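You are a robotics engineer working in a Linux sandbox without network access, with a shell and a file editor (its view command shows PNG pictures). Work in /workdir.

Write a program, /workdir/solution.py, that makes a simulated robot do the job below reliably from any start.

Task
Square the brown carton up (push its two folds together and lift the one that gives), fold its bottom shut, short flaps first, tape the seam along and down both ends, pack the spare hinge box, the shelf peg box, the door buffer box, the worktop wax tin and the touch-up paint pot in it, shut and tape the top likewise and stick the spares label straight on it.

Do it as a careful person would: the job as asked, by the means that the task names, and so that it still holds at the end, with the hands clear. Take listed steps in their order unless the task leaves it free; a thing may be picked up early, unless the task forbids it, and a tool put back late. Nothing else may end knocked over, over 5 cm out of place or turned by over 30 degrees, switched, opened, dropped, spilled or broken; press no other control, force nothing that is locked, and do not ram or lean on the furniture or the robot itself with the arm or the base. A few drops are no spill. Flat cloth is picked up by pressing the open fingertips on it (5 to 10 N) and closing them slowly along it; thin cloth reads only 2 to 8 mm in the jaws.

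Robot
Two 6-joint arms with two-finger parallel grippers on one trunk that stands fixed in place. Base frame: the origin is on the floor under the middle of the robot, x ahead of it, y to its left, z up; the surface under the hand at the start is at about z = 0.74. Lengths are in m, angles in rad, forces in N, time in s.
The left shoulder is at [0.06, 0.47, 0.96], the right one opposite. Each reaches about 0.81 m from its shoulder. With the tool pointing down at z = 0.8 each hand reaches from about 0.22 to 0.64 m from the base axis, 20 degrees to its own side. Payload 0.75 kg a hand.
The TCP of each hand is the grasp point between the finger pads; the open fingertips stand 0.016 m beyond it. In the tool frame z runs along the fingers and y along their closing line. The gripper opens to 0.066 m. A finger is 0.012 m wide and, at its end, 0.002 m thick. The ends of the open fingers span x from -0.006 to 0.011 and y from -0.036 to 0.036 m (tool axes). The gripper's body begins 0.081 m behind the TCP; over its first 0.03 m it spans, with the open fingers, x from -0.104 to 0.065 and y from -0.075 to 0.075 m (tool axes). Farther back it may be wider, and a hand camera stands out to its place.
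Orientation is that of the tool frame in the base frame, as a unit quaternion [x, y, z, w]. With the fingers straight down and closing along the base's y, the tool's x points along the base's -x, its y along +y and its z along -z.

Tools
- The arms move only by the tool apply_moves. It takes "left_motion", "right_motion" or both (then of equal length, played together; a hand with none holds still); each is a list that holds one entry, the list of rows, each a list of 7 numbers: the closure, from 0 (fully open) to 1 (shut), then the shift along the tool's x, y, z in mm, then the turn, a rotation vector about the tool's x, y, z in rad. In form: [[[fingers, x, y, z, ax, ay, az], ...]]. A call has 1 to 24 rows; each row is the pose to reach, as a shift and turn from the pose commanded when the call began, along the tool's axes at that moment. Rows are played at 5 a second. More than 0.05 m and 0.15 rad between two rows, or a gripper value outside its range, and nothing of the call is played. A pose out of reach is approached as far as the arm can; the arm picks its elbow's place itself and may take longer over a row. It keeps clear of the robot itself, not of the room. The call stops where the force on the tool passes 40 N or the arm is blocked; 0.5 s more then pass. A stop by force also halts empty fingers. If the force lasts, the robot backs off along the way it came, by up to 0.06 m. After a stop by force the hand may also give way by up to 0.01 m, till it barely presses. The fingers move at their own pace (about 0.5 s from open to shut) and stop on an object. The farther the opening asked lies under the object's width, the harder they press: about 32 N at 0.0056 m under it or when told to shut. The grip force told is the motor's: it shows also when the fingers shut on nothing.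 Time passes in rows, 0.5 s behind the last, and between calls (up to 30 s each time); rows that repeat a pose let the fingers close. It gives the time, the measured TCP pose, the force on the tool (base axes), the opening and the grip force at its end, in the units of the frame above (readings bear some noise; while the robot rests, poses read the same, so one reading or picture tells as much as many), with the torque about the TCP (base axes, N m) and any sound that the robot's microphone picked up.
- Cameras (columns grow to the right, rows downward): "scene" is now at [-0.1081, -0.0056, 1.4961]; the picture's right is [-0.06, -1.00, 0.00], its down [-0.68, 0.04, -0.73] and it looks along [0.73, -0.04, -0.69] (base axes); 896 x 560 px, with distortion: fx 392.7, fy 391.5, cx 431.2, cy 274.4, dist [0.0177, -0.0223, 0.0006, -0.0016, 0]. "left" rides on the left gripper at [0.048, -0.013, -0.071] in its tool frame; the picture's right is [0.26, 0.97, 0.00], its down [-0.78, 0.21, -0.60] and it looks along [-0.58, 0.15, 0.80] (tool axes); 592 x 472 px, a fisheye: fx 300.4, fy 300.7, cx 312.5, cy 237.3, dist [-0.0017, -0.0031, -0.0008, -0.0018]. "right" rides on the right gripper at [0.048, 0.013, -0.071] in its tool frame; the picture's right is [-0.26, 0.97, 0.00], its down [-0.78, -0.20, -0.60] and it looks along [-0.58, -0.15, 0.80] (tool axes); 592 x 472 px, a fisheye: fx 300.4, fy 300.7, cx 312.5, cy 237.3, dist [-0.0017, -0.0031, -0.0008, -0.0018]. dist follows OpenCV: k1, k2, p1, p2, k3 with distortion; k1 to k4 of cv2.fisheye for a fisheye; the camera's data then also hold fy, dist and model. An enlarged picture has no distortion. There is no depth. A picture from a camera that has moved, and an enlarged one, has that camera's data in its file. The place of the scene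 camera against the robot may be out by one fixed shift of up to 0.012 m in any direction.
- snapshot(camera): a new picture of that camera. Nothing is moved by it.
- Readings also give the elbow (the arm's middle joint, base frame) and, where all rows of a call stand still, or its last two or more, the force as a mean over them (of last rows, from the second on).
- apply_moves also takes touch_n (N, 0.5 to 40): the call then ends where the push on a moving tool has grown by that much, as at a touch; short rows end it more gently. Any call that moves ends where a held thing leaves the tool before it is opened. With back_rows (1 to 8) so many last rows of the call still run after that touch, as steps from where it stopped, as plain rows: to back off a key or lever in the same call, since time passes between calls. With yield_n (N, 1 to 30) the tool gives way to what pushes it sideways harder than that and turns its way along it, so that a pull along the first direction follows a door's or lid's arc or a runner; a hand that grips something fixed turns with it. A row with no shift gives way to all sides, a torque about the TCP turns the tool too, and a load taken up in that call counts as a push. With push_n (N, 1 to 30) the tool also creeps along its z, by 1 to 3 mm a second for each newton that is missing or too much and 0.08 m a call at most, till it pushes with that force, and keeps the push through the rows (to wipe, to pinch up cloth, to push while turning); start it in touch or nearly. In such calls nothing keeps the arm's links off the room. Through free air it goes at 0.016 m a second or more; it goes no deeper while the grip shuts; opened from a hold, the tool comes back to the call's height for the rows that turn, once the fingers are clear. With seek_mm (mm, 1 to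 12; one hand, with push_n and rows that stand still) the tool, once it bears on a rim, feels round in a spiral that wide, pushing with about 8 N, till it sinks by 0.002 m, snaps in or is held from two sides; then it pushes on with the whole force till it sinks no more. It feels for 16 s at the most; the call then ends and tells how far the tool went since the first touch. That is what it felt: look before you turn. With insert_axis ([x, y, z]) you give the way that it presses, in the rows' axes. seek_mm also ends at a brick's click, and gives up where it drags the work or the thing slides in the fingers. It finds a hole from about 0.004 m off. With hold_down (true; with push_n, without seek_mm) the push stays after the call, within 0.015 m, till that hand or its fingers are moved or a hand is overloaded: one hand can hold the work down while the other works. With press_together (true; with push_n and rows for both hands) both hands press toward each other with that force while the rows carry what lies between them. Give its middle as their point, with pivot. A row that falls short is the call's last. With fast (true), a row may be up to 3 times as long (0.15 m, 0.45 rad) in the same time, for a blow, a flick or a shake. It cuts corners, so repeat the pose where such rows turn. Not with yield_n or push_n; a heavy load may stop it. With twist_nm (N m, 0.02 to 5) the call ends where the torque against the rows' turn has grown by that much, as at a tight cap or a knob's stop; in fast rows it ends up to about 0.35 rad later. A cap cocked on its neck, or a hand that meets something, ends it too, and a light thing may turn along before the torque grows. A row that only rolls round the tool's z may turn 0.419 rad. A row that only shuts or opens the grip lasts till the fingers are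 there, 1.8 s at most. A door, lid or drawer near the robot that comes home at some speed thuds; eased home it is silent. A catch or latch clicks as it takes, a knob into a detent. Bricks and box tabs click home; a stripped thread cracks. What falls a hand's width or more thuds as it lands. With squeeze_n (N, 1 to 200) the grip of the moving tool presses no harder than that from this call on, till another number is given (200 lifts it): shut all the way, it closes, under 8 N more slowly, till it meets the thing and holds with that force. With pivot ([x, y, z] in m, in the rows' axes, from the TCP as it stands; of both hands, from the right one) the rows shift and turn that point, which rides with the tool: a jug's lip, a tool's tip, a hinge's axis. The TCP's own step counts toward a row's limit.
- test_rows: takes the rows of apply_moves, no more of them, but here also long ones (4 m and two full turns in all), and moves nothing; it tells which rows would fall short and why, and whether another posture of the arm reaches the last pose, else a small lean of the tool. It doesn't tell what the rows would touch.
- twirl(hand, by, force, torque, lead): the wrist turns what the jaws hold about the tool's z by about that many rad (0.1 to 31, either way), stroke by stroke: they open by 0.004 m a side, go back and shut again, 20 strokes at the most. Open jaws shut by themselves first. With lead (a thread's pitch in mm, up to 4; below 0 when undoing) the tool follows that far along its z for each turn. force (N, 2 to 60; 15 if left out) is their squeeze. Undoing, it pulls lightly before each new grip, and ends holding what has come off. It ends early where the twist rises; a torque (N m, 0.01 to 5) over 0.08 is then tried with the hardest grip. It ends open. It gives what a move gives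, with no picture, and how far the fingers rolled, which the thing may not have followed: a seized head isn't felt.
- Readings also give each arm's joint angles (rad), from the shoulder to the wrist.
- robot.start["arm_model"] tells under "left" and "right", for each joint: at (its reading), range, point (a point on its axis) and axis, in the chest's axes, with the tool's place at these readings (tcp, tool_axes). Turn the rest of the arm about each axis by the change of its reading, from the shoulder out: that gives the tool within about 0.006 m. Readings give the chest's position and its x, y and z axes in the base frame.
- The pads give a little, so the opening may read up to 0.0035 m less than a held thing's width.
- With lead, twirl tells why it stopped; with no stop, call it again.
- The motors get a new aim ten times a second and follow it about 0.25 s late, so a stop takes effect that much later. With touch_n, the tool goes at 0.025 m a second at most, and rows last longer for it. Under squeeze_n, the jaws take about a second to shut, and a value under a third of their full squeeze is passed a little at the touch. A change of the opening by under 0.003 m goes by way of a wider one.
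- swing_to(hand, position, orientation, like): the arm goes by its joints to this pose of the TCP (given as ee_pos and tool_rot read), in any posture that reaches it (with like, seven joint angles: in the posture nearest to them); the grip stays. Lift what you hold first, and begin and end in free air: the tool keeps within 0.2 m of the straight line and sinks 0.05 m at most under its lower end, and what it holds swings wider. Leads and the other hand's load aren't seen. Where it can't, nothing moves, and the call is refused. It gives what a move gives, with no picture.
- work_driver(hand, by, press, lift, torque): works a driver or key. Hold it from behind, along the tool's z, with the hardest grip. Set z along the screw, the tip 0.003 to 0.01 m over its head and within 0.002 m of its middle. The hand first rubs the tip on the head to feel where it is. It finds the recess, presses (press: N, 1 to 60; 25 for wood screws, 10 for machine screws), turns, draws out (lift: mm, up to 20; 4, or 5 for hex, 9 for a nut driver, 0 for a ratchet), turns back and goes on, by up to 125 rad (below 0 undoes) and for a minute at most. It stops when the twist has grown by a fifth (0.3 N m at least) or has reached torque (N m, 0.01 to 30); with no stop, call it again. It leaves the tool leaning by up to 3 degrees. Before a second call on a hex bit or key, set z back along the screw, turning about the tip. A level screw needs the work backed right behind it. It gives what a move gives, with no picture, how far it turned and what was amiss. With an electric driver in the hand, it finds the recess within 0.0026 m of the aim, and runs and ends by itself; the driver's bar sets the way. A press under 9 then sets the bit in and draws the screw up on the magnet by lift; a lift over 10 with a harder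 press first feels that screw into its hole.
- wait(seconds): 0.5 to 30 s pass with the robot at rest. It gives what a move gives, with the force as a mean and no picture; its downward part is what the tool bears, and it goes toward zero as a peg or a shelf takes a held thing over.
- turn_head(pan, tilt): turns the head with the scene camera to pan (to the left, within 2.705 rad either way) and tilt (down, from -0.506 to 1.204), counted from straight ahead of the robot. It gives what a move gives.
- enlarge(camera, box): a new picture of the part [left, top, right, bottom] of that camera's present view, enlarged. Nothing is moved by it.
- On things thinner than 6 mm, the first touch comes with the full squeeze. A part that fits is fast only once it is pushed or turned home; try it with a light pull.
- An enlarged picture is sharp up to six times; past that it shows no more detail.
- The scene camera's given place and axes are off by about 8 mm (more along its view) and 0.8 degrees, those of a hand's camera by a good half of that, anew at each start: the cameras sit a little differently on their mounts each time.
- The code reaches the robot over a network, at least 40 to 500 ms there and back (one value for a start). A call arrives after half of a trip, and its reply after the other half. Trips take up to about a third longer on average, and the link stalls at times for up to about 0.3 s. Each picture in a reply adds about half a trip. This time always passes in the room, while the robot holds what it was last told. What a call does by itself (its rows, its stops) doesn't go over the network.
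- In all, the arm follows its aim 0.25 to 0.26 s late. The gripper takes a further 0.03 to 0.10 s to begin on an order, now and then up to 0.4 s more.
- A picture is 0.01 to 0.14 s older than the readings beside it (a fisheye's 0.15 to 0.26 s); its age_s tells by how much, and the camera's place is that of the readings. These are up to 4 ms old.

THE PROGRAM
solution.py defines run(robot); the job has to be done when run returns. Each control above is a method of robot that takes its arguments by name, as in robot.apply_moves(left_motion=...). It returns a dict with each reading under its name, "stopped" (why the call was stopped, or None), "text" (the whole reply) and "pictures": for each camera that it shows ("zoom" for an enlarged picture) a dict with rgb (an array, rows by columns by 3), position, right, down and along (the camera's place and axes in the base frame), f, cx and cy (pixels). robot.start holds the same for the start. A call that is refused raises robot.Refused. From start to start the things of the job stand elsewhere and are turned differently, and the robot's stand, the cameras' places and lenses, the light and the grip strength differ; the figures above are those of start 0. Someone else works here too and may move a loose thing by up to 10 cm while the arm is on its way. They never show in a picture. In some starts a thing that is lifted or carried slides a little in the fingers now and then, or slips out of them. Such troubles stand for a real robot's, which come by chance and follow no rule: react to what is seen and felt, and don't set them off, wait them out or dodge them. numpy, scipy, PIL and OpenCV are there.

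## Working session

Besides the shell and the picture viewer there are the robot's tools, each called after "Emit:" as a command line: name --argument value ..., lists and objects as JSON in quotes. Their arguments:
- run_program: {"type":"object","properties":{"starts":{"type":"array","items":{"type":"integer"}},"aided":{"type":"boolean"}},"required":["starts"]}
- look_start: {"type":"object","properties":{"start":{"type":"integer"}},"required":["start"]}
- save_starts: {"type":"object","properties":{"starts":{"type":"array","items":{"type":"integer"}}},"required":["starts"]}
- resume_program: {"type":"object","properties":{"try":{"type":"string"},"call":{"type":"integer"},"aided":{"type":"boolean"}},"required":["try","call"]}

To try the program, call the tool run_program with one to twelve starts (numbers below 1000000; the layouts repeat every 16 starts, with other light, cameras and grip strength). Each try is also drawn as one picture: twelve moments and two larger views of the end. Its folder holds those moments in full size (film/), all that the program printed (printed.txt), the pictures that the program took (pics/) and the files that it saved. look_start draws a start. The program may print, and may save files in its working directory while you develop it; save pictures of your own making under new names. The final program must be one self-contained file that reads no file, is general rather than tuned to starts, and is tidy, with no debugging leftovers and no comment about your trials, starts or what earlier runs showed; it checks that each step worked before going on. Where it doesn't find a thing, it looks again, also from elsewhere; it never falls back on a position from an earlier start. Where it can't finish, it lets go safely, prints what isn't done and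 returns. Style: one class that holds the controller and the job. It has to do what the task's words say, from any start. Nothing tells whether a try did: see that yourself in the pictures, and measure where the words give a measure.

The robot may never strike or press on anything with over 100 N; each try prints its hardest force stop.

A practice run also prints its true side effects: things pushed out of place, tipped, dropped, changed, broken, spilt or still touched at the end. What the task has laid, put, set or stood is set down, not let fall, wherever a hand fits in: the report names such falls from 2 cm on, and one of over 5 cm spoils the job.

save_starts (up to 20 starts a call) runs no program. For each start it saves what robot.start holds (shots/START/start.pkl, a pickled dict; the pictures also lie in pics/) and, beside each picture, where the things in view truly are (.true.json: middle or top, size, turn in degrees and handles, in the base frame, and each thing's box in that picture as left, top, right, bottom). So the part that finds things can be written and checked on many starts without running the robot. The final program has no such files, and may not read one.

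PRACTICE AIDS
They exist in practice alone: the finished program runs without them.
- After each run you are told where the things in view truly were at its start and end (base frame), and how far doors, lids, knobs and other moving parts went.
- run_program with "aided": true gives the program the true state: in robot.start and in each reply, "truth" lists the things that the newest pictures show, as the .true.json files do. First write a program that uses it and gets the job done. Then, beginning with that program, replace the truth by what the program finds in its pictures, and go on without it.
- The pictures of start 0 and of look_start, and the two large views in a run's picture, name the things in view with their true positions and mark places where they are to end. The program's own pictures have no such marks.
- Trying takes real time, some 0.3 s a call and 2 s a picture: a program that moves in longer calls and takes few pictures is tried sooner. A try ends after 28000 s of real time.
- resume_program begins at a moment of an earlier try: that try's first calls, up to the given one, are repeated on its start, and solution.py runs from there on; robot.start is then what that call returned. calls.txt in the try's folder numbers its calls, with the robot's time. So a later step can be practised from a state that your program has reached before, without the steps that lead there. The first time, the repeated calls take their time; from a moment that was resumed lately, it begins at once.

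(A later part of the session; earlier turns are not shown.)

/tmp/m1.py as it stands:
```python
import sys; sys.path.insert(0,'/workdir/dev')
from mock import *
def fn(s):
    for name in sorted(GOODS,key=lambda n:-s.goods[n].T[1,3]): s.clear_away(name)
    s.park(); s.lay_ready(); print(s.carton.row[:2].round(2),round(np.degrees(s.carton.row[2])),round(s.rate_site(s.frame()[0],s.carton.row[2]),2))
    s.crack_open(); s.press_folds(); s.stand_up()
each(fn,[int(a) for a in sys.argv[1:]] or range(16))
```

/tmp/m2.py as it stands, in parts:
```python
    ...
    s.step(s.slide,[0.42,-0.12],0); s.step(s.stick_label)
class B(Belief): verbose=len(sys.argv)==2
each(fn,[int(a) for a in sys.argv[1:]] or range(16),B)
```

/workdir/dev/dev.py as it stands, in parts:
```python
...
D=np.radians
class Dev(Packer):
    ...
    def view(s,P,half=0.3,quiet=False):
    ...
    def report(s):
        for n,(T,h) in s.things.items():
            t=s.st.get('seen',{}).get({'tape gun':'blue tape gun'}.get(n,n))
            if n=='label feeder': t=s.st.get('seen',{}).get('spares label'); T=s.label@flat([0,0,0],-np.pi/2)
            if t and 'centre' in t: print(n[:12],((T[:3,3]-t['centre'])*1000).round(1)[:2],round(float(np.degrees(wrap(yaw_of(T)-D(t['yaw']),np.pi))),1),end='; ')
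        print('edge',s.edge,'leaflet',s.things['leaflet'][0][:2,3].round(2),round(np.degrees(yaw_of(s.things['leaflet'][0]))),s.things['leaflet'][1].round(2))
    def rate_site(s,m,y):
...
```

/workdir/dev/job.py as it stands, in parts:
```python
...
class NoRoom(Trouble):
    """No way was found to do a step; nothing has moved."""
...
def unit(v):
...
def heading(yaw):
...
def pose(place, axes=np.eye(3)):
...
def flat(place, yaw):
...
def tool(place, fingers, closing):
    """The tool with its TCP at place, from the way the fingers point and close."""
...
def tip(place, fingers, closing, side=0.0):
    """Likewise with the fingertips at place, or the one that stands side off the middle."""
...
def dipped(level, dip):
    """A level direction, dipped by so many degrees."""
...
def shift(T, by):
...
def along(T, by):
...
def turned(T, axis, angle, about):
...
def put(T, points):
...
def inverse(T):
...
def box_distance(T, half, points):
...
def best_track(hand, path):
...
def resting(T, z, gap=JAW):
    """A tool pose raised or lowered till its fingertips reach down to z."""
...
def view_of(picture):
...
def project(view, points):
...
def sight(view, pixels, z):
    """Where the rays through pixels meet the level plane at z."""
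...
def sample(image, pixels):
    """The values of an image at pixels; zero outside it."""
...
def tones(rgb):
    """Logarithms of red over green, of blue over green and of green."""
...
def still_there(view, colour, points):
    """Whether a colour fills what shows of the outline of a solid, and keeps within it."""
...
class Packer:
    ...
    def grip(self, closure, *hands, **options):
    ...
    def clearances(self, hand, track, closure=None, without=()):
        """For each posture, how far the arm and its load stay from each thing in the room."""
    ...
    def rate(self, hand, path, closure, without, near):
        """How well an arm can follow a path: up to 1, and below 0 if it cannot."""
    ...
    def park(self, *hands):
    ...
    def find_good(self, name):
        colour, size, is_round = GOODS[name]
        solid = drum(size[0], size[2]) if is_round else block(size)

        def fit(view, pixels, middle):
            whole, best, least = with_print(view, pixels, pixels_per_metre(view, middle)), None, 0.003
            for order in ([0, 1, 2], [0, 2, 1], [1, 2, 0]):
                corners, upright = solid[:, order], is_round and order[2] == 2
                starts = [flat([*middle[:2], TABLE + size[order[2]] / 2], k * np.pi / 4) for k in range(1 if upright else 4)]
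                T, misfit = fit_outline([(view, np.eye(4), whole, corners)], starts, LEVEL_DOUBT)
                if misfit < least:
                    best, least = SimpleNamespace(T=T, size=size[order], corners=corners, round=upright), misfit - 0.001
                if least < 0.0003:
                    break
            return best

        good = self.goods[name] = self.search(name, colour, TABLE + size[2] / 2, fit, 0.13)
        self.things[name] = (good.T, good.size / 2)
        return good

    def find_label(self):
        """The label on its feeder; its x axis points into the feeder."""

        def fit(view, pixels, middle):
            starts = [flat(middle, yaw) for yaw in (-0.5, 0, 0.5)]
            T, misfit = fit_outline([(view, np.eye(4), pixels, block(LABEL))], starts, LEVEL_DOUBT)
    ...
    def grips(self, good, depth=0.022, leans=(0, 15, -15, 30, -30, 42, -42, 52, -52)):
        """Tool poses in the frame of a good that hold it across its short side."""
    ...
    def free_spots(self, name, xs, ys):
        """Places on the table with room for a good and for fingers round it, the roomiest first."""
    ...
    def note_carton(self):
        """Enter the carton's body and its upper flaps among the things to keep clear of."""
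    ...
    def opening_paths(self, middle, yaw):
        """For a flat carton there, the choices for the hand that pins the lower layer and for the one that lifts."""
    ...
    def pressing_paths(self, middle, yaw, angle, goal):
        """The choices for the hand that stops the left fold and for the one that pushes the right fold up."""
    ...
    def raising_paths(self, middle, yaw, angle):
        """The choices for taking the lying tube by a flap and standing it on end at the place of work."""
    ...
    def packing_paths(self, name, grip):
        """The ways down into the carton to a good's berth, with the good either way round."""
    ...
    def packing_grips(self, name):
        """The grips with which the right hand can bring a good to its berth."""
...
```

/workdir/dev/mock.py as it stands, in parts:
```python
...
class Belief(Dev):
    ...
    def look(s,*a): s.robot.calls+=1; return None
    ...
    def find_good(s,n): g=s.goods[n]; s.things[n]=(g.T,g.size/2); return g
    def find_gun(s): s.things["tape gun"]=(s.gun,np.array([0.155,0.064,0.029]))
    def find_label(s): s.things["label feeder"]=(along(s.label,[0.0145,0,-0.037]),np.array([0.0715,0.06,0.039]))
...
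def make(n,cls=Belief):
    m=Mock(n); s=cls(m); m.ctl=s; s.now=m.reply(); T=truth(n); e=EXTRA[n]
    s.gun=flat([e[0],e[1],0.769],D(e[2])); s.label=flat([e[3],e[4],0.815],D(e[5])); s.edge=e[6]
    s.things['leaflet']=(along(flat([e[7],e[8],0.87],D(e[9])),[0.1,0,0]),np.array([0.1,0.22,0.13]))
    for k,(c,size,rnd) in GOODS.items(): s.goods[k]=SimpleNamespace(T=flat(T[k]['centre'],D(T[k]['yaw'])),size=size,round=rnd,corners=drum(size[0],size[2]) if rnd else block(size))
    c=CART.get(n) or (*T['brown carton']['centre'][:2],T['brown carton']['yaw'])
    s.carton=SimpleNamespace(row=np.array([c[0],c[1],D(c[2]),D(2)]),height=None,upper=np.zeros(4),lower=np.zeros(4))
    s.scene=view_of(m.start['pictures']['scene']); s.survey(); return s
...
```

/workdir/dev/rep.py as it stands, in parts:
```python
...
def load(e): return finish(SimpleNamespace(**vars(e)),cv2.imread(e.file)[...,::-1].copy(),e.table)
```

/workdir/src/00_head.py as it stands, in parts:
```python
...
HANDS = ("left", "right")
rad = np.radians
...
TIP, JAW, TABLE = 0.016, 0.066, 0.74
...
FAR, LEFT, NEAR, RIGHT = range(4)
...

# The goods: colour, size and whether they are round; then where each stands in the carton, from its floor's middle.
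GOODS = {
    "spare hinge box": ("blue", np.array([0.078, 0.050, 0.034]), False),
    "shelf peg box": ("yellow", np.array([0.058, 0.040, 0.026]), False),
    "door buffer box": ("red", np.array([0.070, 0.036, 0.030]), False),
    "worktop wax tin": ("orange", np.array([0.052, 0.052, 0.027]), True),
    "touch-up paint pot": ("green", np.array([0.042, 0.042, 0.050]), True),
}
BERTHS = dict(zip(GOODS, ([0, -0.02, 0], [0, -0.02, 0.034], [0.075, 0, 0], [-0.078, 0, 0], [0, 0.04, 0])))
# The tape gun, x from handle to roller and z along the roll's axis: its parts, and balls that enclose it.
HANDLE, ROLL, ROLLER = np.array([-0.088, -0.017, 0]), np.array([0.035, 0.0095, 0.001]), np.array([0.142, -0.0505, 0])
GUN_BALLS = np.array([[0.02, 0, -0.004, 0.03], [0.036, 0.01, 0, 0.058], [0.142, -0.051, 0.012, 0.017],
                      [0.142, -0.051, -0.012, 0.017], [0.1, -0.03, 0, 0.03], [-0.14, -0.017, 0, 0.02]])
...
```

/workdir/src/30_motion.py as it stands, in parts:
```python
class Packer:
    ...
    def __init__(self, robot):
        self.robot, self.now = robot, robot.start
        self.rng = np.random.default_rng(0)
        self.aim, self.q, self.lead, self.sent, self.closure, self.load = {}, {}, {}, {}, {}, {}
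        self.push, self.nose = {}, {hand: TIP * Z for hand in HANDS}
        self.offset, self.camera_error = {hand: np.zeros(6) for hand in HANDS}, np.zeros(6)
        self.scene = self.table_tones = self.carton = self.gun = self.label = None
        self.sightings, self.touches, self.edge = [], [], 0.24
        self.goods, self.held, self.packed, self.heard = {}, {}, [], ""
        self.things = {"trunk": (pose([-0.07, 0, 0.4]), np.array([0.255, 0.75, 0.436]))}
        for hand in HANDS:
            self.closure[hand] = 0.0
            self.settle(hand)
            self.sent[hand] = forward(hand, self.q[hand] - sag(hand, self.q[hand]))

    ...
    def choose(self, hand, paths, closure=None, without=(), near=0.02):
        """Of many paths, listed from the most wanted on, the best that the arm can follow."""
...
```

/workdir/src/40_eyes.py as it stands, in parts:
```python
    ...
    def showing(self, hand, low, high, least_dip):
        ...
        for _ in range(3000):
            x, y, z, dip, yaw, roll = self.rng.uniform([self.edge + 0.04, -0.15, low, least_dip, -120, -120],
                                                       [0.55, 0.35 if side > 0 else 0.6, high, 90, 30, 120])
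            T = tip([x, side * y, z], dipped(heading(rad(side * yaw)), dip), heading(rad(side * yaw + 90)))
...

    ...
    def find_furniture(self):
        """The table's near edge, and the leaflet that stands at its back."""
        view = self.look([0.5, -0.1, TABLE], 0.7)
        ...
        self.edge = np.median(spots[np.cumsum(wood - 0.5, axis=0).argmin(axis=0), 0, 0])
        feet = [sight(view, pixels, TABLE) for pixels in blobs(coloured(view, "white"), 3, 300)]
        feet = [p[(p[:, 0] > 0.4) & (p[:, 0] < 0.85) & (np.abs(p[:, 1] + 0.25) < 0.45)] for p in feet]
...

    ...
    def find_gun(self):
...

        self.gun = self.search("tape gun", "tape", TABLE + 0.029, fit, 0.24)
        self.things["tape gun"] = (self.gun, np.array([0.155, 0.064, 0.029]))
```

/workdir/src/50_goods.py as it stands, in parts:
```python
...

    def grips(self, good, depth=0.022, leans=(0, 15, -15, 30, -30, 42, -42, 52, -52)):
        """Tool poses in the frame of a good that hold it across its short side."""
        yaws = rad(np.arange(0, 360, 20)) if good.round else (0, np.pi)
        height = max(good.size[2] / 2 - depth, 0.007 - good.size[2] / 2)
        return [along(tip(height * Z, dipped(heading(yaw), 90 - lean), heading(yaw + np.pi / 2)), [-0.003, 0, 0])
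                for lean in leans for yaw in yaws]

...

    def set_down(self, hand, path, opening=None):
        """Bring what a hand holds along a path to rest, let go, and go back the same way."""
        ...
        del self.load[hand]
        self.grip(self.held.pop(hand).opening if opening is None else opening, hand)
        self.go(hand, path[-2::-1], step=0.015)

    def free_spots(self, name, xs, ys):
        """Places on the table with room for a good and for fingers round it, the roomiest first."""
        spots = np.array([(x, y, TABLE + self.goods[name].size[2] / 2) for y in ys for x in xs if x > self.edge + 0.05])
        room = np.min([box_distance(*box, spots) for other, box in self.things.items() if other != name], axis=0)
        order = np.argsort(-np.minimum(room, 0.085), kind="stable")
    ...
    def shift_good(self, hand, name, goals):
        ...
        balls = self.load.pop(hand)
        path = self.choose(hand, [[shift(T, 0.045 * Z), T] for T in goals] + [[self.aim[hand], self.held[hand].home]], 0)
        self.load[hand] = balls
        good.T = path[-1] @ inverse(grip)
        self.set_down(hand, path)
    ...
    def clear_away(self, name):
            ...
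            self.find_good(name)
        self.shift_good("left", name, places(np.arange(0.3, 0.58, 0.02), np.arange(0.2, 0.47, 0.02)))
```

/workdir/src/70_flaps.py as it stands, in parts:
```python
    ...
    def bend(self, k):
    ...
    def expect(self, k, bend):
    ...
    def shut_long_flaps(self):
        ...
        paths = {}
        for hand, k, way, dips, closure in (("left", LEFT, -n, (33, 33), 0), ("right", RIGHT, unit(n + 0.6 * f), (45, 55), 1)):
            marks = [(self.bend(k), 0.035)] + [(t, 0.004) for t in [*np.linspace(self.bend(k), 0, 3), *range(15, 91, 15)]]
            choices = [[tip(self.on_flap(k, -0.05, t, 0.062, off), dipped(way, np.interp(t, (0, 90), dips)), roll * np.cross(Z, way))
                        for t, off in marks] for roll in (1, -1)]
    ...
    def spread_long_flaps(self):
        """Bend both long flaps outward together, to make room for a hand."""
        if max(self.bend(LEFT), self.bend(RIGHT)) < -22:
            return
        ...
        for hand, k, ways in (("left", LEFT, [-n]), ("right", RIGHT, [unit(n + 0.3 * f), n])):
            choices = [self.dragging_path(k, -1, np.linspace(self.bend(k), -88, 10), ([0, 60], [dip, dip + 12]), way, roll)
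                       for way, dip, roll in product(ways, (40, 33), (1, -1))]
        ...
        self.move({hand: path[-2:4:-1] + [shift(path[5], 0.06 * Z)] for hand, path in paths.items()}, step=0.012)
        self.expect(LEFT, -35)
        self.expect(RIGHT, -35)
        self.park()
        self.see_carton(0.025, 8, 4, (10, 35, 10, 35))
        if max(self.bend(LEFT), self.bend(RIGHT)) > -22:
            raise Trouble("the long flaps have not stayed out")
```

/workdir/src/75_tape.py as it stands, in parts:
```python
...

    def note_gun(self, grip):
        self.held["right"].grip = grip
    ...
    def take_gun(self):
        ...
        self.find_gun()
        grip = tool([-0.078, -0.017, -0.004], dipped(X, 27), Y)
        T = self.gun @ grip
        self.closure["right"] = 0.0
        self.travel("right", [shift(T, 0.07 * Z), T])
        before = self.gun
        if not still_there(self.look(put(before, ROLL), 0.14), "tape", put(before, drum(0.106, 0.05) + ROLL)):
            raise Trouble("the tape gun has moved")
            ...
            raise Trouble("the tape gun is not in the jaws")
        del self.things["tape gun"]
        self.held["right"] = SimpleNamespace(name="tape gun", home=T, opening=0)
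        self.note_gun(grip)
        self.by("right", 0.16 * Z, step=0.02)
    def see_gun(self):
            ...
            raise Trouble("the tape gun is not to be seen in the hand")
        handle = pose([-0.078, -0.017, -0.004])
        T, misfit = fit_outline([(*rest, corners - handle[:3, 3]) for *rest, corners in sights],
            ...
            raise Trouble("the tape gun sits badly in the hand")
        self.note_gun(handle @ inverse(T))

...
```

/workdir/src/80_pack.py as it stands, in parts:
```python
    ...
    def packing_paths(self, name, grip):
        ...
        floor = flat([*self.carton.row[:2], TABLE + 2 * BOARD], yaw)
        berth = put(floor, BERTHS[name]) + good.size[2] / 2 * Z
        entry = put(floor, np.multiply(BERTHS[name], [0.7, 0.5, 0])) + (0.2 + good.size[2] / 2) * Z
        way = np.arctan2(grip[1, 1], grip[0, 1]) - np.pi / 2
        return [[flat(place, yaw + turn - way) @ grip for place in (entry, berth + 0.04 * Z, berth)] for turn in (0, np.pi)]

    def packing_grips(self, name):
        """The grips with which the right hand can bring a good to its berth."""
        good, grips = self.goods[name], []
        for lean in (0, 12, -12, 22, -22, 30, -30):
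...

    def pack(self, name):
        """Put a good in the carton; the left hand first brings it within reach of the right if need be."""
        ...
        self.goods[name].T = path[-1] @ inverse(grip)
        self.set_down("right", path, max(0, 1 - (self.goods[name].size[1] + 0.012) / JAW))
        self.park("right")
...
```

```bash
cd /workdir; cat > /tmp/m3.py <<'E'
import sys; sys.path.insert(0,'/workdir/dev')
from mock import *
s=make(13); s.things.pop('unseen',None); s.park()
for k,n in enumerate(GOODS): s.goods[n].T=flat([0.34+0.09*(k%3),0.34+0.09*(k//3),s.goods[n].T[2,3]],0.5*k); s.find_good(n)
s.carton=SimpleNamespace(row=np.array([.4,-.19,D(10),D(90)]),height=UPRIGHT,upper=D([0,-35,0,-35]),lower=np.full(4,np.pi/2)); s.note_carton()
for n in GOODS:
  for lean in (0,12,-12,22,-22):
    g=s.grips(s.goods[n],0.015,(lean,))[0]; o=[]
    for p in s.packing_paths(n,g):
        room,tr=best_track('right',p); c=s.clearances('right',tr,1-s.goods[n].size[1]/JAW,('table','carton',*HANDS)).min(axis=0)
        o.append((round(float(room),2),{k[:5]:round(float(v)*1000) for k,v in zip(['table']+[t for t in s.things if t!='carton'],c) if v<0.012}))
    print(n[:8],lean,o)
E
OMP_NUM_THREADS=1 python3 /tmp/m3.py
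```

```text
spare hi 0 [(0.66, {'far f': 6, 'right': 3}), (0.39, {'near ': 6, 'right': 3})]
spare hi 12 [(0.74, {'right': 3}), (0.29, {'right': 3})]
spare hi -12 [(0.54, {'far f': -18, 'right': 3}), (0.5, {'near ': -18, 'right': 3})]
spare hi 22 [(0.76, {'right': 4}), (0.25, {'right': 4})]
spare hi -22 [(0.33, {'far f': -30, 'right': 4}), (0.63, {'near ': -30, 'right': 4})]
shelf pe 0 [(0.72, {'far f': 6}), (0.39, {'near ': 6})]
shelf pe 12 [(0.79, {}), (0.3, {})]
shelf pe -12 [(0.57, {'far f': -18}), (0.51, {'near ': -18})]
shelf pe 22 [(0.79, {}), (0.26, {})]
shelf pe -22 [(0.36, {'far f': -30}), (0.64, {'near ': -30})]
door buf 0 [(0.45, {'far f': -20}), (0.36, {'far f': -17})]
door buf 12 [(0.55, {'far f': -22}), (0.29, {'far f': -21})]
door buf -12 [(0.3, {'far f': -27}), (0.45, {'far f': 4})]
door buf 22 [(0.61, {'far f': -17}), (0.13, {'far f': -34})]
door buf -22 [(0.1, {'far f': -37}), (0.56, {})]
worktop  0 [(0.77, {'near ': -18}), (0.5, {'near ': -17})]
worktop  12 [(0.78, {'near ': -25}), (0.38, {'near ': -19})]
worktop  -12 [(0.65, {'near ': 1}), (0.62, {'trunk': 10, 'near ': -31})]
worktop  22 [(0.68, {'near ': -37}), (0.31, {'near ': -20})]
worktop  -22 [(0.47, {}), (0.67, {'trunk': -15, 'near ': -34})]
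touch-up 0 [(0.62, {'far f': 6, 'left ': -5}), (0.47, {'left ': -5, 'near ': 6})]
touch-up 12 [(0.7, {'left ': -6}), (0.4, {'left ': -6})]
touch-up -12 [(0.46, {'far f': -18, 'left ': -6}), (0.56, {'left ': -6, 'near ': -18})]
touch-up 22 [(0.75, {'left ': -8}), (0.26, {'left ': -8})]
touch-up -22 [(0.24, {'far f': -30, 'left ': -9}), (0.68, {'left ': -9, 'near ': -30})]
```

```bash
cd /workdir; python3 - <<'E'
def sub(p,a,b):
    t=open(p).read(); assert a in t,(p,a); open(p,'w').write(t.replace(a,b))
sub('src/00_head.py','([0, -0.02, 0], [0, -0.02, 0.034], [0.075, 0, 0], [-0.078, 0, 0], [0, 0.04, 0])','([0, -0.02, 0], [0, -0.023, 0.034], [0.076, 0, 0], [-0.078, 0, 0], [0, 0.038, 0])')
p='src/80_pack.py'; t=open(p).read(); a=t.index('        good, grips = self.goods[name], []'); b=t.index('    def pack(')
t=t[:a]+'''        good = self.goods[name]
        choices = [self.grips(good, 0.015, (lean,)) for lean in (12, 0, -12, 22, -22, -30)]
        scores = [max(self.rate("right", path, 1 - good.size[1] / JAW, ("carton", *HANDS), 0.012)
                      for path in self.packing_paths(name, grips[0])) for grips in choices]
        if max(scores) <= 0:
            raise NoRoom(f"no way into the carton for the {name}")
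        return [grip for grips, score in zip(choices, scores) if score > 0.8 * max(scores) for grip in grips]

'''+t[b:]; open(p,'w').write(t)
f='src/70_flaps.py'
sub(f,'np.linspace(self.bend(k), -88, 10), ([0, 60], [dip, dip + 12])','np.linspace(self.bend(k), -105, 12), ([0, 80], [dip, dip + 18])')
sub(f,'''        self.expect(LEFT, -35)
        self.expect(RIGHT, -35)''','''        self.expect(LEFT, -45)
        self.expect(RIGHT, -45)''')
sub(f,'self.bend(RIGHT)) < -22','self.bend(RIGHT)) < -36'); sub(f,'self.bend(RIGHT)) > -22','self.bend(RIGHT)) > -36')
sub(f,'unit(n + 0.6 * f), (45, 55), 1)','unit(n + 0.6 * f), (30, 45, 55), 1)'); sub(f,'-n, (33, 33), 0)','-n, (26, 33, 33), 0)'); sub(f,'np.interp(t, (0, 90), dips)','np.interp(t, (-45, 0, 90), dips)')
E
export OMP_NUM_THREADS=1; python3 /tmp/m2.py 13
```

```text
13 9s shut_short_flaps {'room': 0.038} | # room -9.0 None | # room -9.0 None | # room -9.0 None | # room -9.0 None | # room -9.0 None | # room -9.0 None | # room -9.0 None | # room -9.0 None | TROUBLE the shelf peg box is not in the jaws ['step', 'pack', 'pick']
```

```bash
cd /workdir; python3 - <<'E'
def sub(p,a,b):
    t=open(p).read(); assert a in t,(p,a); open(p,'w').write(t.replace(a,b))
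g='src/50_goods.py'
sub(g,'def set_down(self, hand, path, opening=None):','def set_down(self, hand, path):')
sub(g,'self.grip(self.held.pop(hand).opening if opening is None else opening, hand)','self.grip(self.held.pop(hand).opening, hand)')
sub('src/80_pack.py','''        self.set_down("right", path, max(0, 1 - (self.goods[name].size[1] + 0.012) / JAW))''','''        self.held["right"].opening = 1 - (self.goods[name].size[1] + 0.01) / JAW
        self.set_down("right", path)''')
E
export OMP_NUM_THREADS=1; sed -i 's/verbose=len(sys.argv)==2/verbose=bool(os.environ.get("V"))/' /tmp/m2.py; python3 /tmp/m2.py 13 7 12 3; python3 /tmp/m1.py 0 7 12 13
```

```text
13 12s shut_short_flaps {'room': 0.038} | pack {'room': 0.041} | TROUBLE no way into the carton for the touch-up paint pot ['step', 'pack', 'packing_grips']
 7 12s shut_short_flaps {'room': 0.038} | tape_seam {'trunk': -0.039} | TROUBLE the right hand has no room near [0.52 0.35 0.77] ['step', 'pack', 'pick']
12 12s shut_short_flaps {'room': 0.038} | tape_seam {'trunk': -0.039} | TROUBLE the right hand has no room near [0.52 0.35 0.77] ['step', 'pack', 'pick']
 3 9s shut_short_flaps {'room': 0.038} | TROUBLE the right hand has no room near [0.52 0.35 0.77] ['step', 'pack', 'pick']
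 0 10s TROUBLE there is no room to open the carton ['lay_ready']
 7 4s TROUBLE there is no room to open the carton ['lay_ready']
12 0s TROUBLE the right hand has no room near [ 0.53 -0.02  0.77] ['clear_away', 'shift_good', 'pick']
13 5s [ 0.48 -0.11] -90 0.93 | ok 95 798
```

```bash
cd /workdir; cat > /tmp/m3.py <<'E'
import sys; sys.path.insert(0,'/workdir/dev')
from mock import *
def info(s,h,p,cl,wo):
    room,tr=best_track(h,p)
    if tr is None or room<0: return round(float(room),2)
    c=s.clearances(h,tr,cl,('table',*wo,*HANDS)).min(axis=0)
    return (round(float(room),2),{k[:5]:round(float(v)*1000) for k,v in zip(['table']+[t for t in s.things if t not in wo],c) if v<0.012})
if __name__=='__main__':
  s=make(3); s.things.pop('unseen',None); s.park()
  for k,n in enumerate(GOODS): s.goods[n].T=flat([0.34+0.09*(k%3),0.34+0.09*(k//3),s.goods[n].T[2,3]],0.5*k); s.find_good(n)
  s.carton=SimpleNamespace(row=np.array([.43,-.19,D(10),D(90)]),height=UPRIGHT,upper=D([0,-45,0,-45]),lower=np.full(4,np.pi/2)); s.note_carton()
  n='touch-up paint pot'
  for lean in (12,0): print([info(s,'right',p,0.36,('carton',)) for p in s.packing_paths(n,s.grips(s.goods[n],0.015,(lean,))[0])])
  n='door buffer box'; G=s.packing_grips(n); sp=s.free_spots(n, np.arange(0.29, 0.44, 0.02), (0.04, 0.02, 0.06, 0)); print(len(G),sp[:,:2].round(2).tolist())
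  for yaw in range(0,180,30): print(yaw,[info(s,'right',[shift(T,0.045*Z),T],0,(n,)) for T in (flat(sp[0],D(yaw))@g for g in G)])
E
OMP_NUM_THREADS=1 python3 /tmp/m3.py; python3 dev/mont.py 074_start7 scene 2 800
```

```text
[(0.65, {'left ': -4}), (0.37, {'left ': -4})]
[(0.56, {'far f': 6, 'left ': -3}), (0.42, {'left ': -3, 'near ': 6})]
4 [[0.37, 0.04], [0.39, 0.04], [0.41, 0.04], [0.43, 0.04], [0.37, 0.02], [0.39, 0.02], [0.41, 0.02], [0.43, 0.02], [0.37, 0.06], [0.39, 0.06], [0.41, 0.06], [0.43, 0.06]]
0 [-9.0, (0.23, {}), -9.0, (0.25, {})]
30 [-9.0, (0.35, {'left ': -3}), -9.0, (0.39, {'left ': -9})]
60 [-9.0, -0.05, -9.0, -0.04]
90 [-9.0, (0.35, {'carto': -6, 'left ': -27}), -9.0, (0.39, {'carto': -16, 'left ': -35})]
120 [-9.0, (0.22, {'carto': 0, 'left ': -25}), -9.0, (0.23, {'carto': -10, 'left ': -31})]
150 [-0.03, -0.16, -0.12, -9.0]
/workdir/runs/074_start7 1 (800, 500)
```

View /workdir/tmp/m.png

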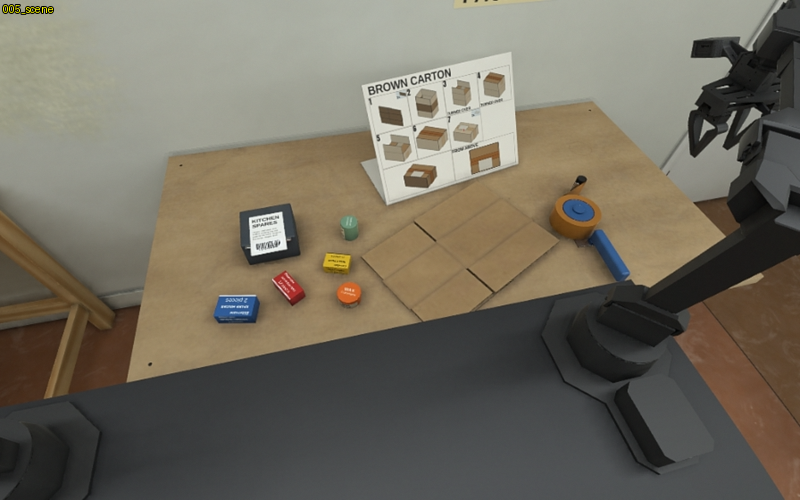

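```bash
cd /workdir; cat > /tmp/e1.py <<'E'
import sys; sys.path.insert(0,'/workdir/dev')
from rep import *
f=glob.glob('runs/074_start7/pics/005_scene.json')[0]; j=json.load(open(f)); j['rgb']=np.zeros((560,896,3)); v=view_of(j)
print(sight(v,np.array([[690,300],[745,365],[800,440],[540,298],[130,382]])*1.12,0.833).round(3))
for n in range(16):
    p=pickle.load(open(f'shots/{n}/start.pkl','rb'))['pictures']['scene']; v=view_of(p); T=tones(p['rgb'])
    spots=np.mgrid[0.35:0.55:0.01,-0.5:0.3:0.01,TABLE:1].reshape(3,-1).T; T=T-np.median(sample(T,project(v,spots)),axis=0)
    g=np.mgrid[0.34:0.7:0.03,0.2:0.9:0.005,TABLE:1].transpose(1,2,3,0)[:,:,0]
    wood=(np.abs(sample(T,project(v,g)))<[0.12,0.15,0.25]).all(axis=-1)
    print(n,g[0,np.cumsum(wood-0.4,axis=1).argmax(axis=1),1].round(2),end=';')
E
python3 /tmp/e1.py
```

```text
[[ 0.123 -0.674  0.833]
 [-0.009 -0.677  0.833]
 [-0.127 -0.668  0.833]
 [ 0.19  -0.395  0.833]
 [ 0.191  0.347  0.833]]
0 [0.46 0.46 0.46 0.46 0.46 0.46 0.46 0.46 0.46 0.46 0.46 0.46];1 [0.55 0.55 0.55 0.55 0.55 0.55 0.55 0.55 0.55 0.55 0.55 0.55];2 [0.9 0.9 0.9 0.9 0.9 0.9 0.9 0.9 0.9 0.9 0.9 0.9];3 [0.9  0.9  0.9  0.9  0.9  0.9  0.9  0.9  0.9  0.52 0.52 0.52];4 [0.36 0.36 0.36 0.36 0.36 0.36 0.36 0.36 0.36 0.36 0.36 0.36];5 [0.57 0.57 0.57 0.57 0.57 0.57 0.58 0.57 0.57 0.57 0.57 0.57];6 [0.9  0.9  0.9  0.9  0.9  0.9  0.9  0.9  0.9  0.9  0.9  0.44];7 [0.9 0.9 0.4 0.4 0.4 0.4 0.4 0.4 0.4 0.4 0.4 0.4];8 [0.46 0.46 0.46 0.46 0.46 0.46 0.46 0.46 0.46 0.46 0.46 0.46];9 [0.44 0.44 0.44 0.44 0.45 0.44 0.44 0.44 0.45 0.45 0.44 0.44];10 [0.51 0.51 0.51 0.51 0.51 0.51 0.51 0.51 0.51 0.51 0.51 0.51];11 [0.52 0.52 0.52 0.52 0.52 0.52 0.52 0.52 0.52 0.52 0.52 0.52];12 [0.4  0.4  0.4  0.41 0.4  0.41 0.41 0.4  0.41 0.4  0.4  0.4 ];13 [0.9  0.52 0.52 0.52 0.52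 0.52 0.52 0.52 0.52 0.52 0.52 0.52];14 [0.56 0.56 0.56 0.56 0.56 0.56 0.56 0.56 0.56 0.56 0.55 0.56];15 [0.38 0.38 0.38 0.38 0.39 0.39 0.39 0.39 0.38 0.38 0.38 0.38];
```

```bash
cd /workdir; python3 - <<'E'
def sub(p,a,b):
    t=open(p).read(); assert a in t,(p,a); open(p,'w').write(t.replace(a,b))
sub('src/00_head.py','([0, -0.02, 0], [0, -0.023, 0.034], [0.076, 0, 0], [-0.078, 0, 0], [0, 0.038, 0])))','''(((0, -0.025, 0), 90), ((0, -0.025, 0.034), 90), ((0.076, 0, 0), 0), ((-0.078, 0, 0), 0),
                          ((0, 0.047, 0), 90))))''')
sub('src/00_head.py',"then where each stands in the carton, from its floor's middle.","then each one's place and turn on the carton's floor.")
p='src/80_pack.py'
sub(p,'''        berth = put(floor, BERTHS[name]) + good.size[2] / 2 * Z
        entry = put(floor, np.multiply(BERTHS[name], [0.7, 0.5, 0])) + (0.2 + good.size[2] / 2) * Z
        way = np.arctan2(grip[1, 1], grip[0, 1]) - np.pi / 2
        return [[flat(place, yaw + turn - way) @ grip for place in (entry, berth + 0.04 * Z, berth)] for turn in (0, np.pi)]''','''        place, turn = BERTHS[name]
        berth = put(floor, place) + good.size[2] / 2 * Z
        entry = put(floor, np.multiply(place, [0.7, 0.7, 0])) + (0.2 + good.size[2] / 2) * Z
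        yaw += rad(turn + 90) - np.arctan2(grip[1, 1], grip[0, 1])
        return [[flat(point, yaw + half) @ grip for point in (entry, berth + 0.045 * Z, berth)] for half in (0, np.pi)]''')
sub(p,'self.grips(good, 0.015, (lean,)) for lean in (12, 0, -12, 22, -22, -30)','self.grips(good, 0.016, [(lean, 0)]) for lean in (0, 12, -12, 22, -22, -30)')
g='src/50_goods.py'
sub(g,'''    def grips(self, good, depth=0.022, leans=(0, 15, -15, 30, -30, 42, -42, 52, -52)):
        """Tool poses in the frame of a good that hold it across its short side."""''','''    def grips(self, good, depth=0.022, leans=None):
        """Tool poses in the frame of a good that hold it across its short side, leaning ahead and aside."""
        leans = leans or [(lean, aside) for aside in (0, 14, -14) for lean in (0, 15, -15, 30, -30, 42, -42, 52, -52)]''')
sub(g,'''        return [along(tip(height * Z, dipped(heading(yaw), 90 - lean), heading(yaw + np.pi / 2)), [-0.003, 0, 0])
                for lean in leans for yaw in yaws]''','''        grips = [(along(tip(height * Z, dipped(heading(yaw), 90 - lean), heading(yaw + np.pi / 2)), [-0.003, 0, 0]), yaw, aside)
                 for lean, aside in leans for yaw in yaws]
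        return [turned(T, heading(yaw), rad(aside), height * Z) for T, yaw, aside in grips]''')
sub(g,'''        path = self.choose(hand, [[shift(T, 0.045 * Z), T] for T in goals] + [[self.aim[hand], self.held[hand].home]], 0)
        self.load[hand] = balls
''','''        try:
            path = self.choose(hand, [[shift(T, 0.045 * Z), T] for T in goals], self.held[hand].opening, near=0.012)
        finally:
            self.load[hand] = balls
''')
sub(g,'''for y in ys for x in xs if x > self.edge + 0.05])''','''for y in ys for x in xs
                          if x > self.edge + 0.05 and y < self.left_edge - 0.045])''')
sub(g,'np.arange(0.3, 0.58, 0.02), np.arange(0.2, 0.47, 0.02)','np.arange(0.28, 0.62, 0.02), np.arange(0.19, 0.47, 0.02)')
sub('src/30_motion.py','self.sightings, self.touches, self.edge = [], [], 0.24','self.sightings, self.touches, self.edge, self.left_edge = [], [], 0.24, 0.35')
sub('src/30_motion.py','np.array([0.255, 0.75, 0.436])','np.array([0.257, 0.68, 0.435])')
e='src/40_eyes.py'
sub(e,'''"""The table's near edge, and''','''"""The table's near and left edges, and''')
sub(e,'''        feet = [sight(view''','''        spots = np.mgrid[0.36:0.75:0.01, 0.3:0.55:0.005, TABLE:1].transpose(1, 2, 3, 0)[:, :, 0]
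        strips = np.median(sample(view.tones, project(view, spots)), axis=0)
        self.left_edge = spots[0, np.argmax(np.r_[np.abs(strips[3:] - strips[:-3]).max(axis=1), 1] > 0.04), 1] + 0.01
        feet = [sight(view''')
sub(e,'''[0.55, 0.35 if side > 0 else 0.6, high''','''[0.55, self.left_edge - 0.05 if side > 0 else 0.6, high''')
sub('src/70_flaps.py','np.linspace(self.bend(k), -105, 12)','np.linspace(self.bend(k), -95, 11)')
sub('src/70_flaps.py','self.expect(LEFT, -45)','self.expect(LEFT, -38)'); sub('src/70_flaps.py','self.expect(RIGHT, -45)','self.expect(RIGHT, -38)')
sub('src/70_flaps.py',')) < -36',')) < -26'); sub('src/70_flaps.py',')) > -36',')) > -26')
t='src/75_tape.py'
sub(t,'''        grip = tool([-0.078, -0.017, -0.004], dipped(X, 27), Y)
        T = self.gun @ grip
''','''        grips = [self.gun @ tool(GUN_GRIP, dipped(X, dip), Y) for dip in (27, 33, 39, 45)]
        T = self.choose("right", [[shift(T, 0.07 * Z), T] for T in grips], 0, ("tape gun", "left"), near=0.008)[1]
        grip = inverse(self.gun) @ T
''')
sub(t,'handle = pose([-0.078, -0.017, -0.004])','handle = pose(GUN_GRIP)')
sub(t,'''        before = self.gun
        if not still_there(self.look(put(before, ROLL), 0.14), "tape", put(before, drum''','''        if not still_there(self.look(put(self.gun, ROLL), 0.14), "tape", put(self.gun, drum''')
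sub('src/00_head.py','GUN_BALLS = ','GUN_GRIP = np.array([-0.078, -0.017, -0.004])\nGUN_BALLS = ')
sub('dev/mock.py',"s.edge=e[6]","s.edge=e[6]; s.left_edge=[.46,.55,.5,.52,.36,.55,.44,.4,.46,.44,.51,.52,.4,.52,.55,.38][n]")
sub('dev/dev.py',"print('edge',s.edge,","print('edge',round(s.edge,3),round(s.left_edge,3),")
E
cat > /tmp/e1.py <<'E'
import sys; sys.path.insert(0,'/workdir/dev')
from rep import *
for n in range(16):
    p=pickle.load(open(f'shots/{n}/start.pkl','rb'))['pictures']['scene']; v=view_of(p); T=tones(p['rgb'])
    spots = np.mgrid[0.36:0.75:0.01, 0.3:0.55:0.005, TABLE:1].transpose(1, 2, 3, 0)[:, :, 0]
    strips = np.median(sample(T, project(v, spots)), axis=0); d=np.r_[np.abs(strips[3:] - strips[:-3]).max(axis=1), 1]
    print(n,[round(spots[0, np.argmax(d > t), 1] + 0.01,2).item() for t in (0.04,0.06,0.09)],end='; ')
E
cat > /tmp/m4.py <<'E'
from m3 import *
for n in (0,7):
  s=make(n); s.park()
  for k in GOODS: s.things.pop(k)
  for x,y,yaw in ((.48,-.13,-90),(.48,-.17,-90),(.46,-.2,-90),(.43,-.13,-82),(.43,-.17,-82)):
    m=np.array([x,y,TABLE]); yaw=D(yaw); pins,lifts=s.opening_paths(m,yaw); stops,pushes=s.pressing_paths(m,yaw,D(15),D(80)); o=[]
    sheet = put(flat(m, yaw), np.mgrid[-0.12:0.291:0.041, -0.135:0.136:0.045, 0.01:1].reshape(3, -1).T)
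    o.append({k[:5]:round(float(box_distance(*b, sheet).min()),3) for k,b in s.things.items() if k!='carton' and box_distance(*b, sheet).min()<0.012})
    for t,h,c,P in (('pin',"left", 1, pins), ('lift',"right", 0, lifts), ('stop',"left", 1, stops), ('push',"right", 1, pushes),('raise',"right", 0.4, s.raising_paths(m, yaw, rad(60)))):
        b=max(P,key=lambda p:s.rate(h,p,c,('carton',*HANDS),0.012))
        if s.rate(h,b,c,('carton',*HANDS),0.012)<0.6: o.append((t,info(s,h,b,c,('carton',))))
    print(n,x,y,o)
E
export OMP_NUM_THREADS=1; python3 /tmp/e1.py; echo; python3 /tmp/m2.py 13 7 12 3; python3 /tmp/m1.py 12; cd /tmp; python3 m4.py
```

```text
0 [0.45, 0.45, 0.45]; 1 [0.55, 0.55, 0.55]; 2 [0.31, 0.31, 0.31]; 3 [0.31, 0.51, 0.51]; 4 [0.36, 0.36, 0.36]; 5 [0.55, 0.55, 0.55]; 6 [0.44, 0.44, 0.44]; 7 [0.4, 0.4, 0.4]; 8 [0.45, 0.45, 0.45]; 9 [0.44, 0.44, 0.44]; 10 [0.31, 0.5, 0.51]; 11 [0.51, 0.52, 0.52]; 12 [0.4, 0.4, 0.4]; 13 [0.52, 0.52, 0.52]; 14 [0.32, 0.32, 0.32]; 15 [0.38, 0.38, 0.38]; 
13 11s shut_short_flaps {'room': 0.038} | pack {'room': 0.039} | TROUBLE the right hand has no room near [ 0.45 -0.1   0.85] ['step', 'shut_short_flaps', 'choose']
 7 2s shut_short_flaps {'room': 0.038} | TROUBLE the right hand has no room near [ 0.29 -0.65  0.76] ['step', 'tape_seam', 'take_gun']
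12 2s shut_short_flaps {'room': 0.038} | TROUBLE the right hand has no room near [ 0.3  -0.69  0.76] ['step', 'tape_seam', 'take_gun']
 3 9s shut_short_flaps {'room': 0.038} | TROUBLE the right hand has no room near [ 0.45 -0.1   0.85] ['step', 'shut_short_flaps', 'choose']
12 0s TROUBLE the right hand has no room near [ 0.53 -0.02  0.77] ['clear_away', 'shift_good', 'pick']
0 0.48 -0.13 [{}, ('lift', (0.63, {'tape ': -24})), ('stop', (0.39, {'label': -18}))]
0 0.48 -0.17 [{'tape ': 0.005}, ('pin', -9.0), ('lift', (0.64, {'tape ': -32})), ('stop', (0.31, {'label': -5})), ('push', (0.72, {'tape ': 0}))]
0 0.46 -0.2 [{'tape ': -0.01}, ('pin', -9.0), ('lift', (0.63, {'tape ': -44})), ('push', (0.23, {'tape ': -12})), ('raise', (0.05, {'trunk': -37}))]
0 0.43 -0.13 [{}, ('pin', (0.12, {'trunk': -10})), ('lift', (0.54, {'tape ': -32})), ('raise', (0.11, {'trunk': -37}))]
0 0.43 -0.17 [{}, ('pin', -9.0), ('lift', (0.62, {'tape ': -43})), ('push', (0.72, {'tape ': 1}))]
7 0.48 -0.13 [{'leafl': -0.01}, ('stop', (0.39, {'label': -28}))]
7 0.48 -0.17 [{'leafl': -0.01}, ('pin', -9.0), ('lift', (0.59, {'tape ': -19})), ('stop', (0.31, {'label': -6}))]
7 0.46 -0.2 [{'leafl': -0.01}, ('pin', -9.0), ('lift', (0.54, {'tape ': -32})), ('stop', (0.26, {'label': 2})), ('raise', (0.05, {'trunk': -37}))]
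7 0.43 -0.13 [{'leafl': 0.005}, ('pin', (0.12, {'trunk': -10})), ('raise', (0.11, {'trunk': -37}))]
7 0.43 -0.17 [{'leafl': 0.01}, ('pin', -9.0), ('lift', (0.32, {'tape ': -20}))]
```

```bash
cd /workdir; python3 - <<'E'
def sub(p,a,b):
    t=open(p).read(); assert a in t,(p,a); open(p,'w').write(t.replace(a,b))
e='src/40_eyes.py'
sub(e,'0.3:0.55:0.005','0.335:0.55:0.005'); sub(e,'1] > 0.04), 1]','1] > 0.06), 1]')
sub(e,'''        self.things["tape gun"] = (self.gun, np.array([0.155, 0.064, 0.029]))''','''        self.note_gun()

    def note_gun(self):
        for name, (middle, half) in GUN_PARTS.items():
            self.things[name] = (along(self.gun, middle), np.array(half))''')
sub('src/00_head.py','GUN_GRIP =','''GUN_PARTS = {"tape gun": (ROLL, (0.052, 0.052, 0.028)), "gun's handle": (HANDLE, (0.064, 0.012, 0.016)),
             "gun's head": ((0.11, -0.035, 0), (0.045, 0.03, 0.028))}
GUN_GRIP =''')
t='src/75_tape.py'
sub(t,'def note_gun(self, grip)','def note_grip(self, grip)'); sub(t,'self.note_gun(grip)','self.note_grip(grip)'); sub(t,'self.note_gun(handle','self.note_grip(handle')
sub(t,'''        self.things["tape gun"] = (self.gun, np.array([0.155, 0.064, 0.029]))''','''        self.note_gun()''')
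sub(t,'''        del self.things["tape gun"]
''','''        for name in GUN_PARTS:
            del self.things[name]
''')
sub(t,'("tape gun", "left")','(*GUN_PARTS, "left")')
sub('dev/mock.py','''s.things["tape gun"]=(s.gun,np.array([0.155,0.064,0.029]))''','s.note_gun()')
sub('dev/dev.py',"            if n=='label feeder'","            if n=='tape gun': T=s.gun\n            if n=='label feeder'")
E
cat > /tmp/m4.py <<'E'
from m3 import *
s=make(7); s.park()
for d in (27,39,50,60):
  for x in (-0.078,-0.055):
    T=s.gun@tool([x,-0.017,-0.004],dipped(X,d),Y); print('gun',d,x,info(s,'right',[shift(T,0.07*Z),T],0,tuple(GUN_PARTS)),end=' ')
print()
for k in GOODS: s.things.pop(k)
m=np.array([.415,-.13,TABLE]); yaw=D(-79); a,b=heading(yaw),heading(yaw+np.pi/2)
for dip,turn in product((60,68),(-20,-40,-60)):
    way=heading(yaw+rad(90+turn)); o=[]
    for roll in (1,-1):
        T=resting(tip(m-0.008*a-0.152*b,dipped(way,dip),roll*np.cross(Z,way)),TABLE,0); o.append(info(s,'left',[shift(T,0.04*Z),T,shift(T,0.028*b)],1,('carton',)))
    print('pin',dip,turn,o)
P=s.raising_paths(m,yaw,D(60))
for i,p in enumerate(P[:10]): print('raise',i,info(s,'right',p,0.4,('carton',)),info(s,'right',p[:3],0.4,('carton',)),end=' ')
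print()
s=make(12); n='spare hinge box'; s.park(); s.things.pop('touch-up paint pot'); s.things.pop('door buffer box'); g=s.goods[n]
for l in ((0,0),(0,14),(0,-14),(15,14),(15,-14)):
    print(l,[info(s,'right',[shift(T,0.045*Z),T],0,(n,)) for T in (g.T@k for k in s.grips(g,leans=[l]))])
E
export OMP_NUM_THREADS=1; (cd /tmp; python3 m4.py); V=1 python3 /tmp/m2.py 13 | tr '|' '\n' | tail -5
```

```text
gun 27 -0.078 (0.37, {'table': 0, 'trunk': -36}) gun 27 -0.055 (0.41, {'table': 0, 'trunk': -36}) gun 39 -0.078 (0.39, {'trunk': -19}) gun 39 -0.055 (0.43, {'trunk': -8}) gun 50 -0.078 (0.44, {'trunk': -5}) gun 50 -0.055 (0.49, {}) gun 60 -0.078 (0.49, {'trunk': 2}) gun 60 -0.055 (0.49, {}) 
pin 60 -20 [-9.0, -9.0]
pin 60 -40 [(0.08, {'trunk': -20}), (0.08, {'trunk': -59})]
pin 60 -60 [(0.19, {'trunk': -15}), (0.18, {'trunk': -41})]
pin 68 -20 [-9.0, -9.0]
pin 68 -40 [-0.03, -0.03]
pin 68 -60 [(0.09, {'trunk': -6}), (0.09, {'trunk': -34})]
raise 0 -0.64 (0.13, {'trunk': 11}) raise 1 -0.64 (0.13, {'trunk': -26}) raise 2 -0.33 (0.17, {}) raise 3 -0.33 (0.17, {'trunk': -13}) raise 4 (0.04, {}) (0.23, {}) raise 5 (0.04, {'trunk': -1}) (0.23, {'trunk': -1}) raise 6 (0.09, {'trunk': 4}) (0.09, {'trunk': 4}) raise 7 (0.09, {'trunk': -34}) (0.09, {'trunk': -34}) raise 8 -4.31 (0.08, {'trunk': -2}) raise 9 -0.29 (0.08, {'trunk': -37}) 
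(0, 0) [-9.0, -9.0]
(0, 14) [-9.0, -9.0]
(0, -14) [-9.0, -9.0]
(15, 14) [(0.17, {'label': -5}), -9.0]
(15, -14) [-9.0, -9.0]
 # room -0.69 (17, {}) 
 # room -0.69 (17, {}) 
 # room -0.45 (17, {}) 
 # room -0.45 (17, {}) 
 TROUBLE the right hand has no room near [ 0.45 -0.1   0.85] ['step', 'shut_short_flaps', 'choose']
```

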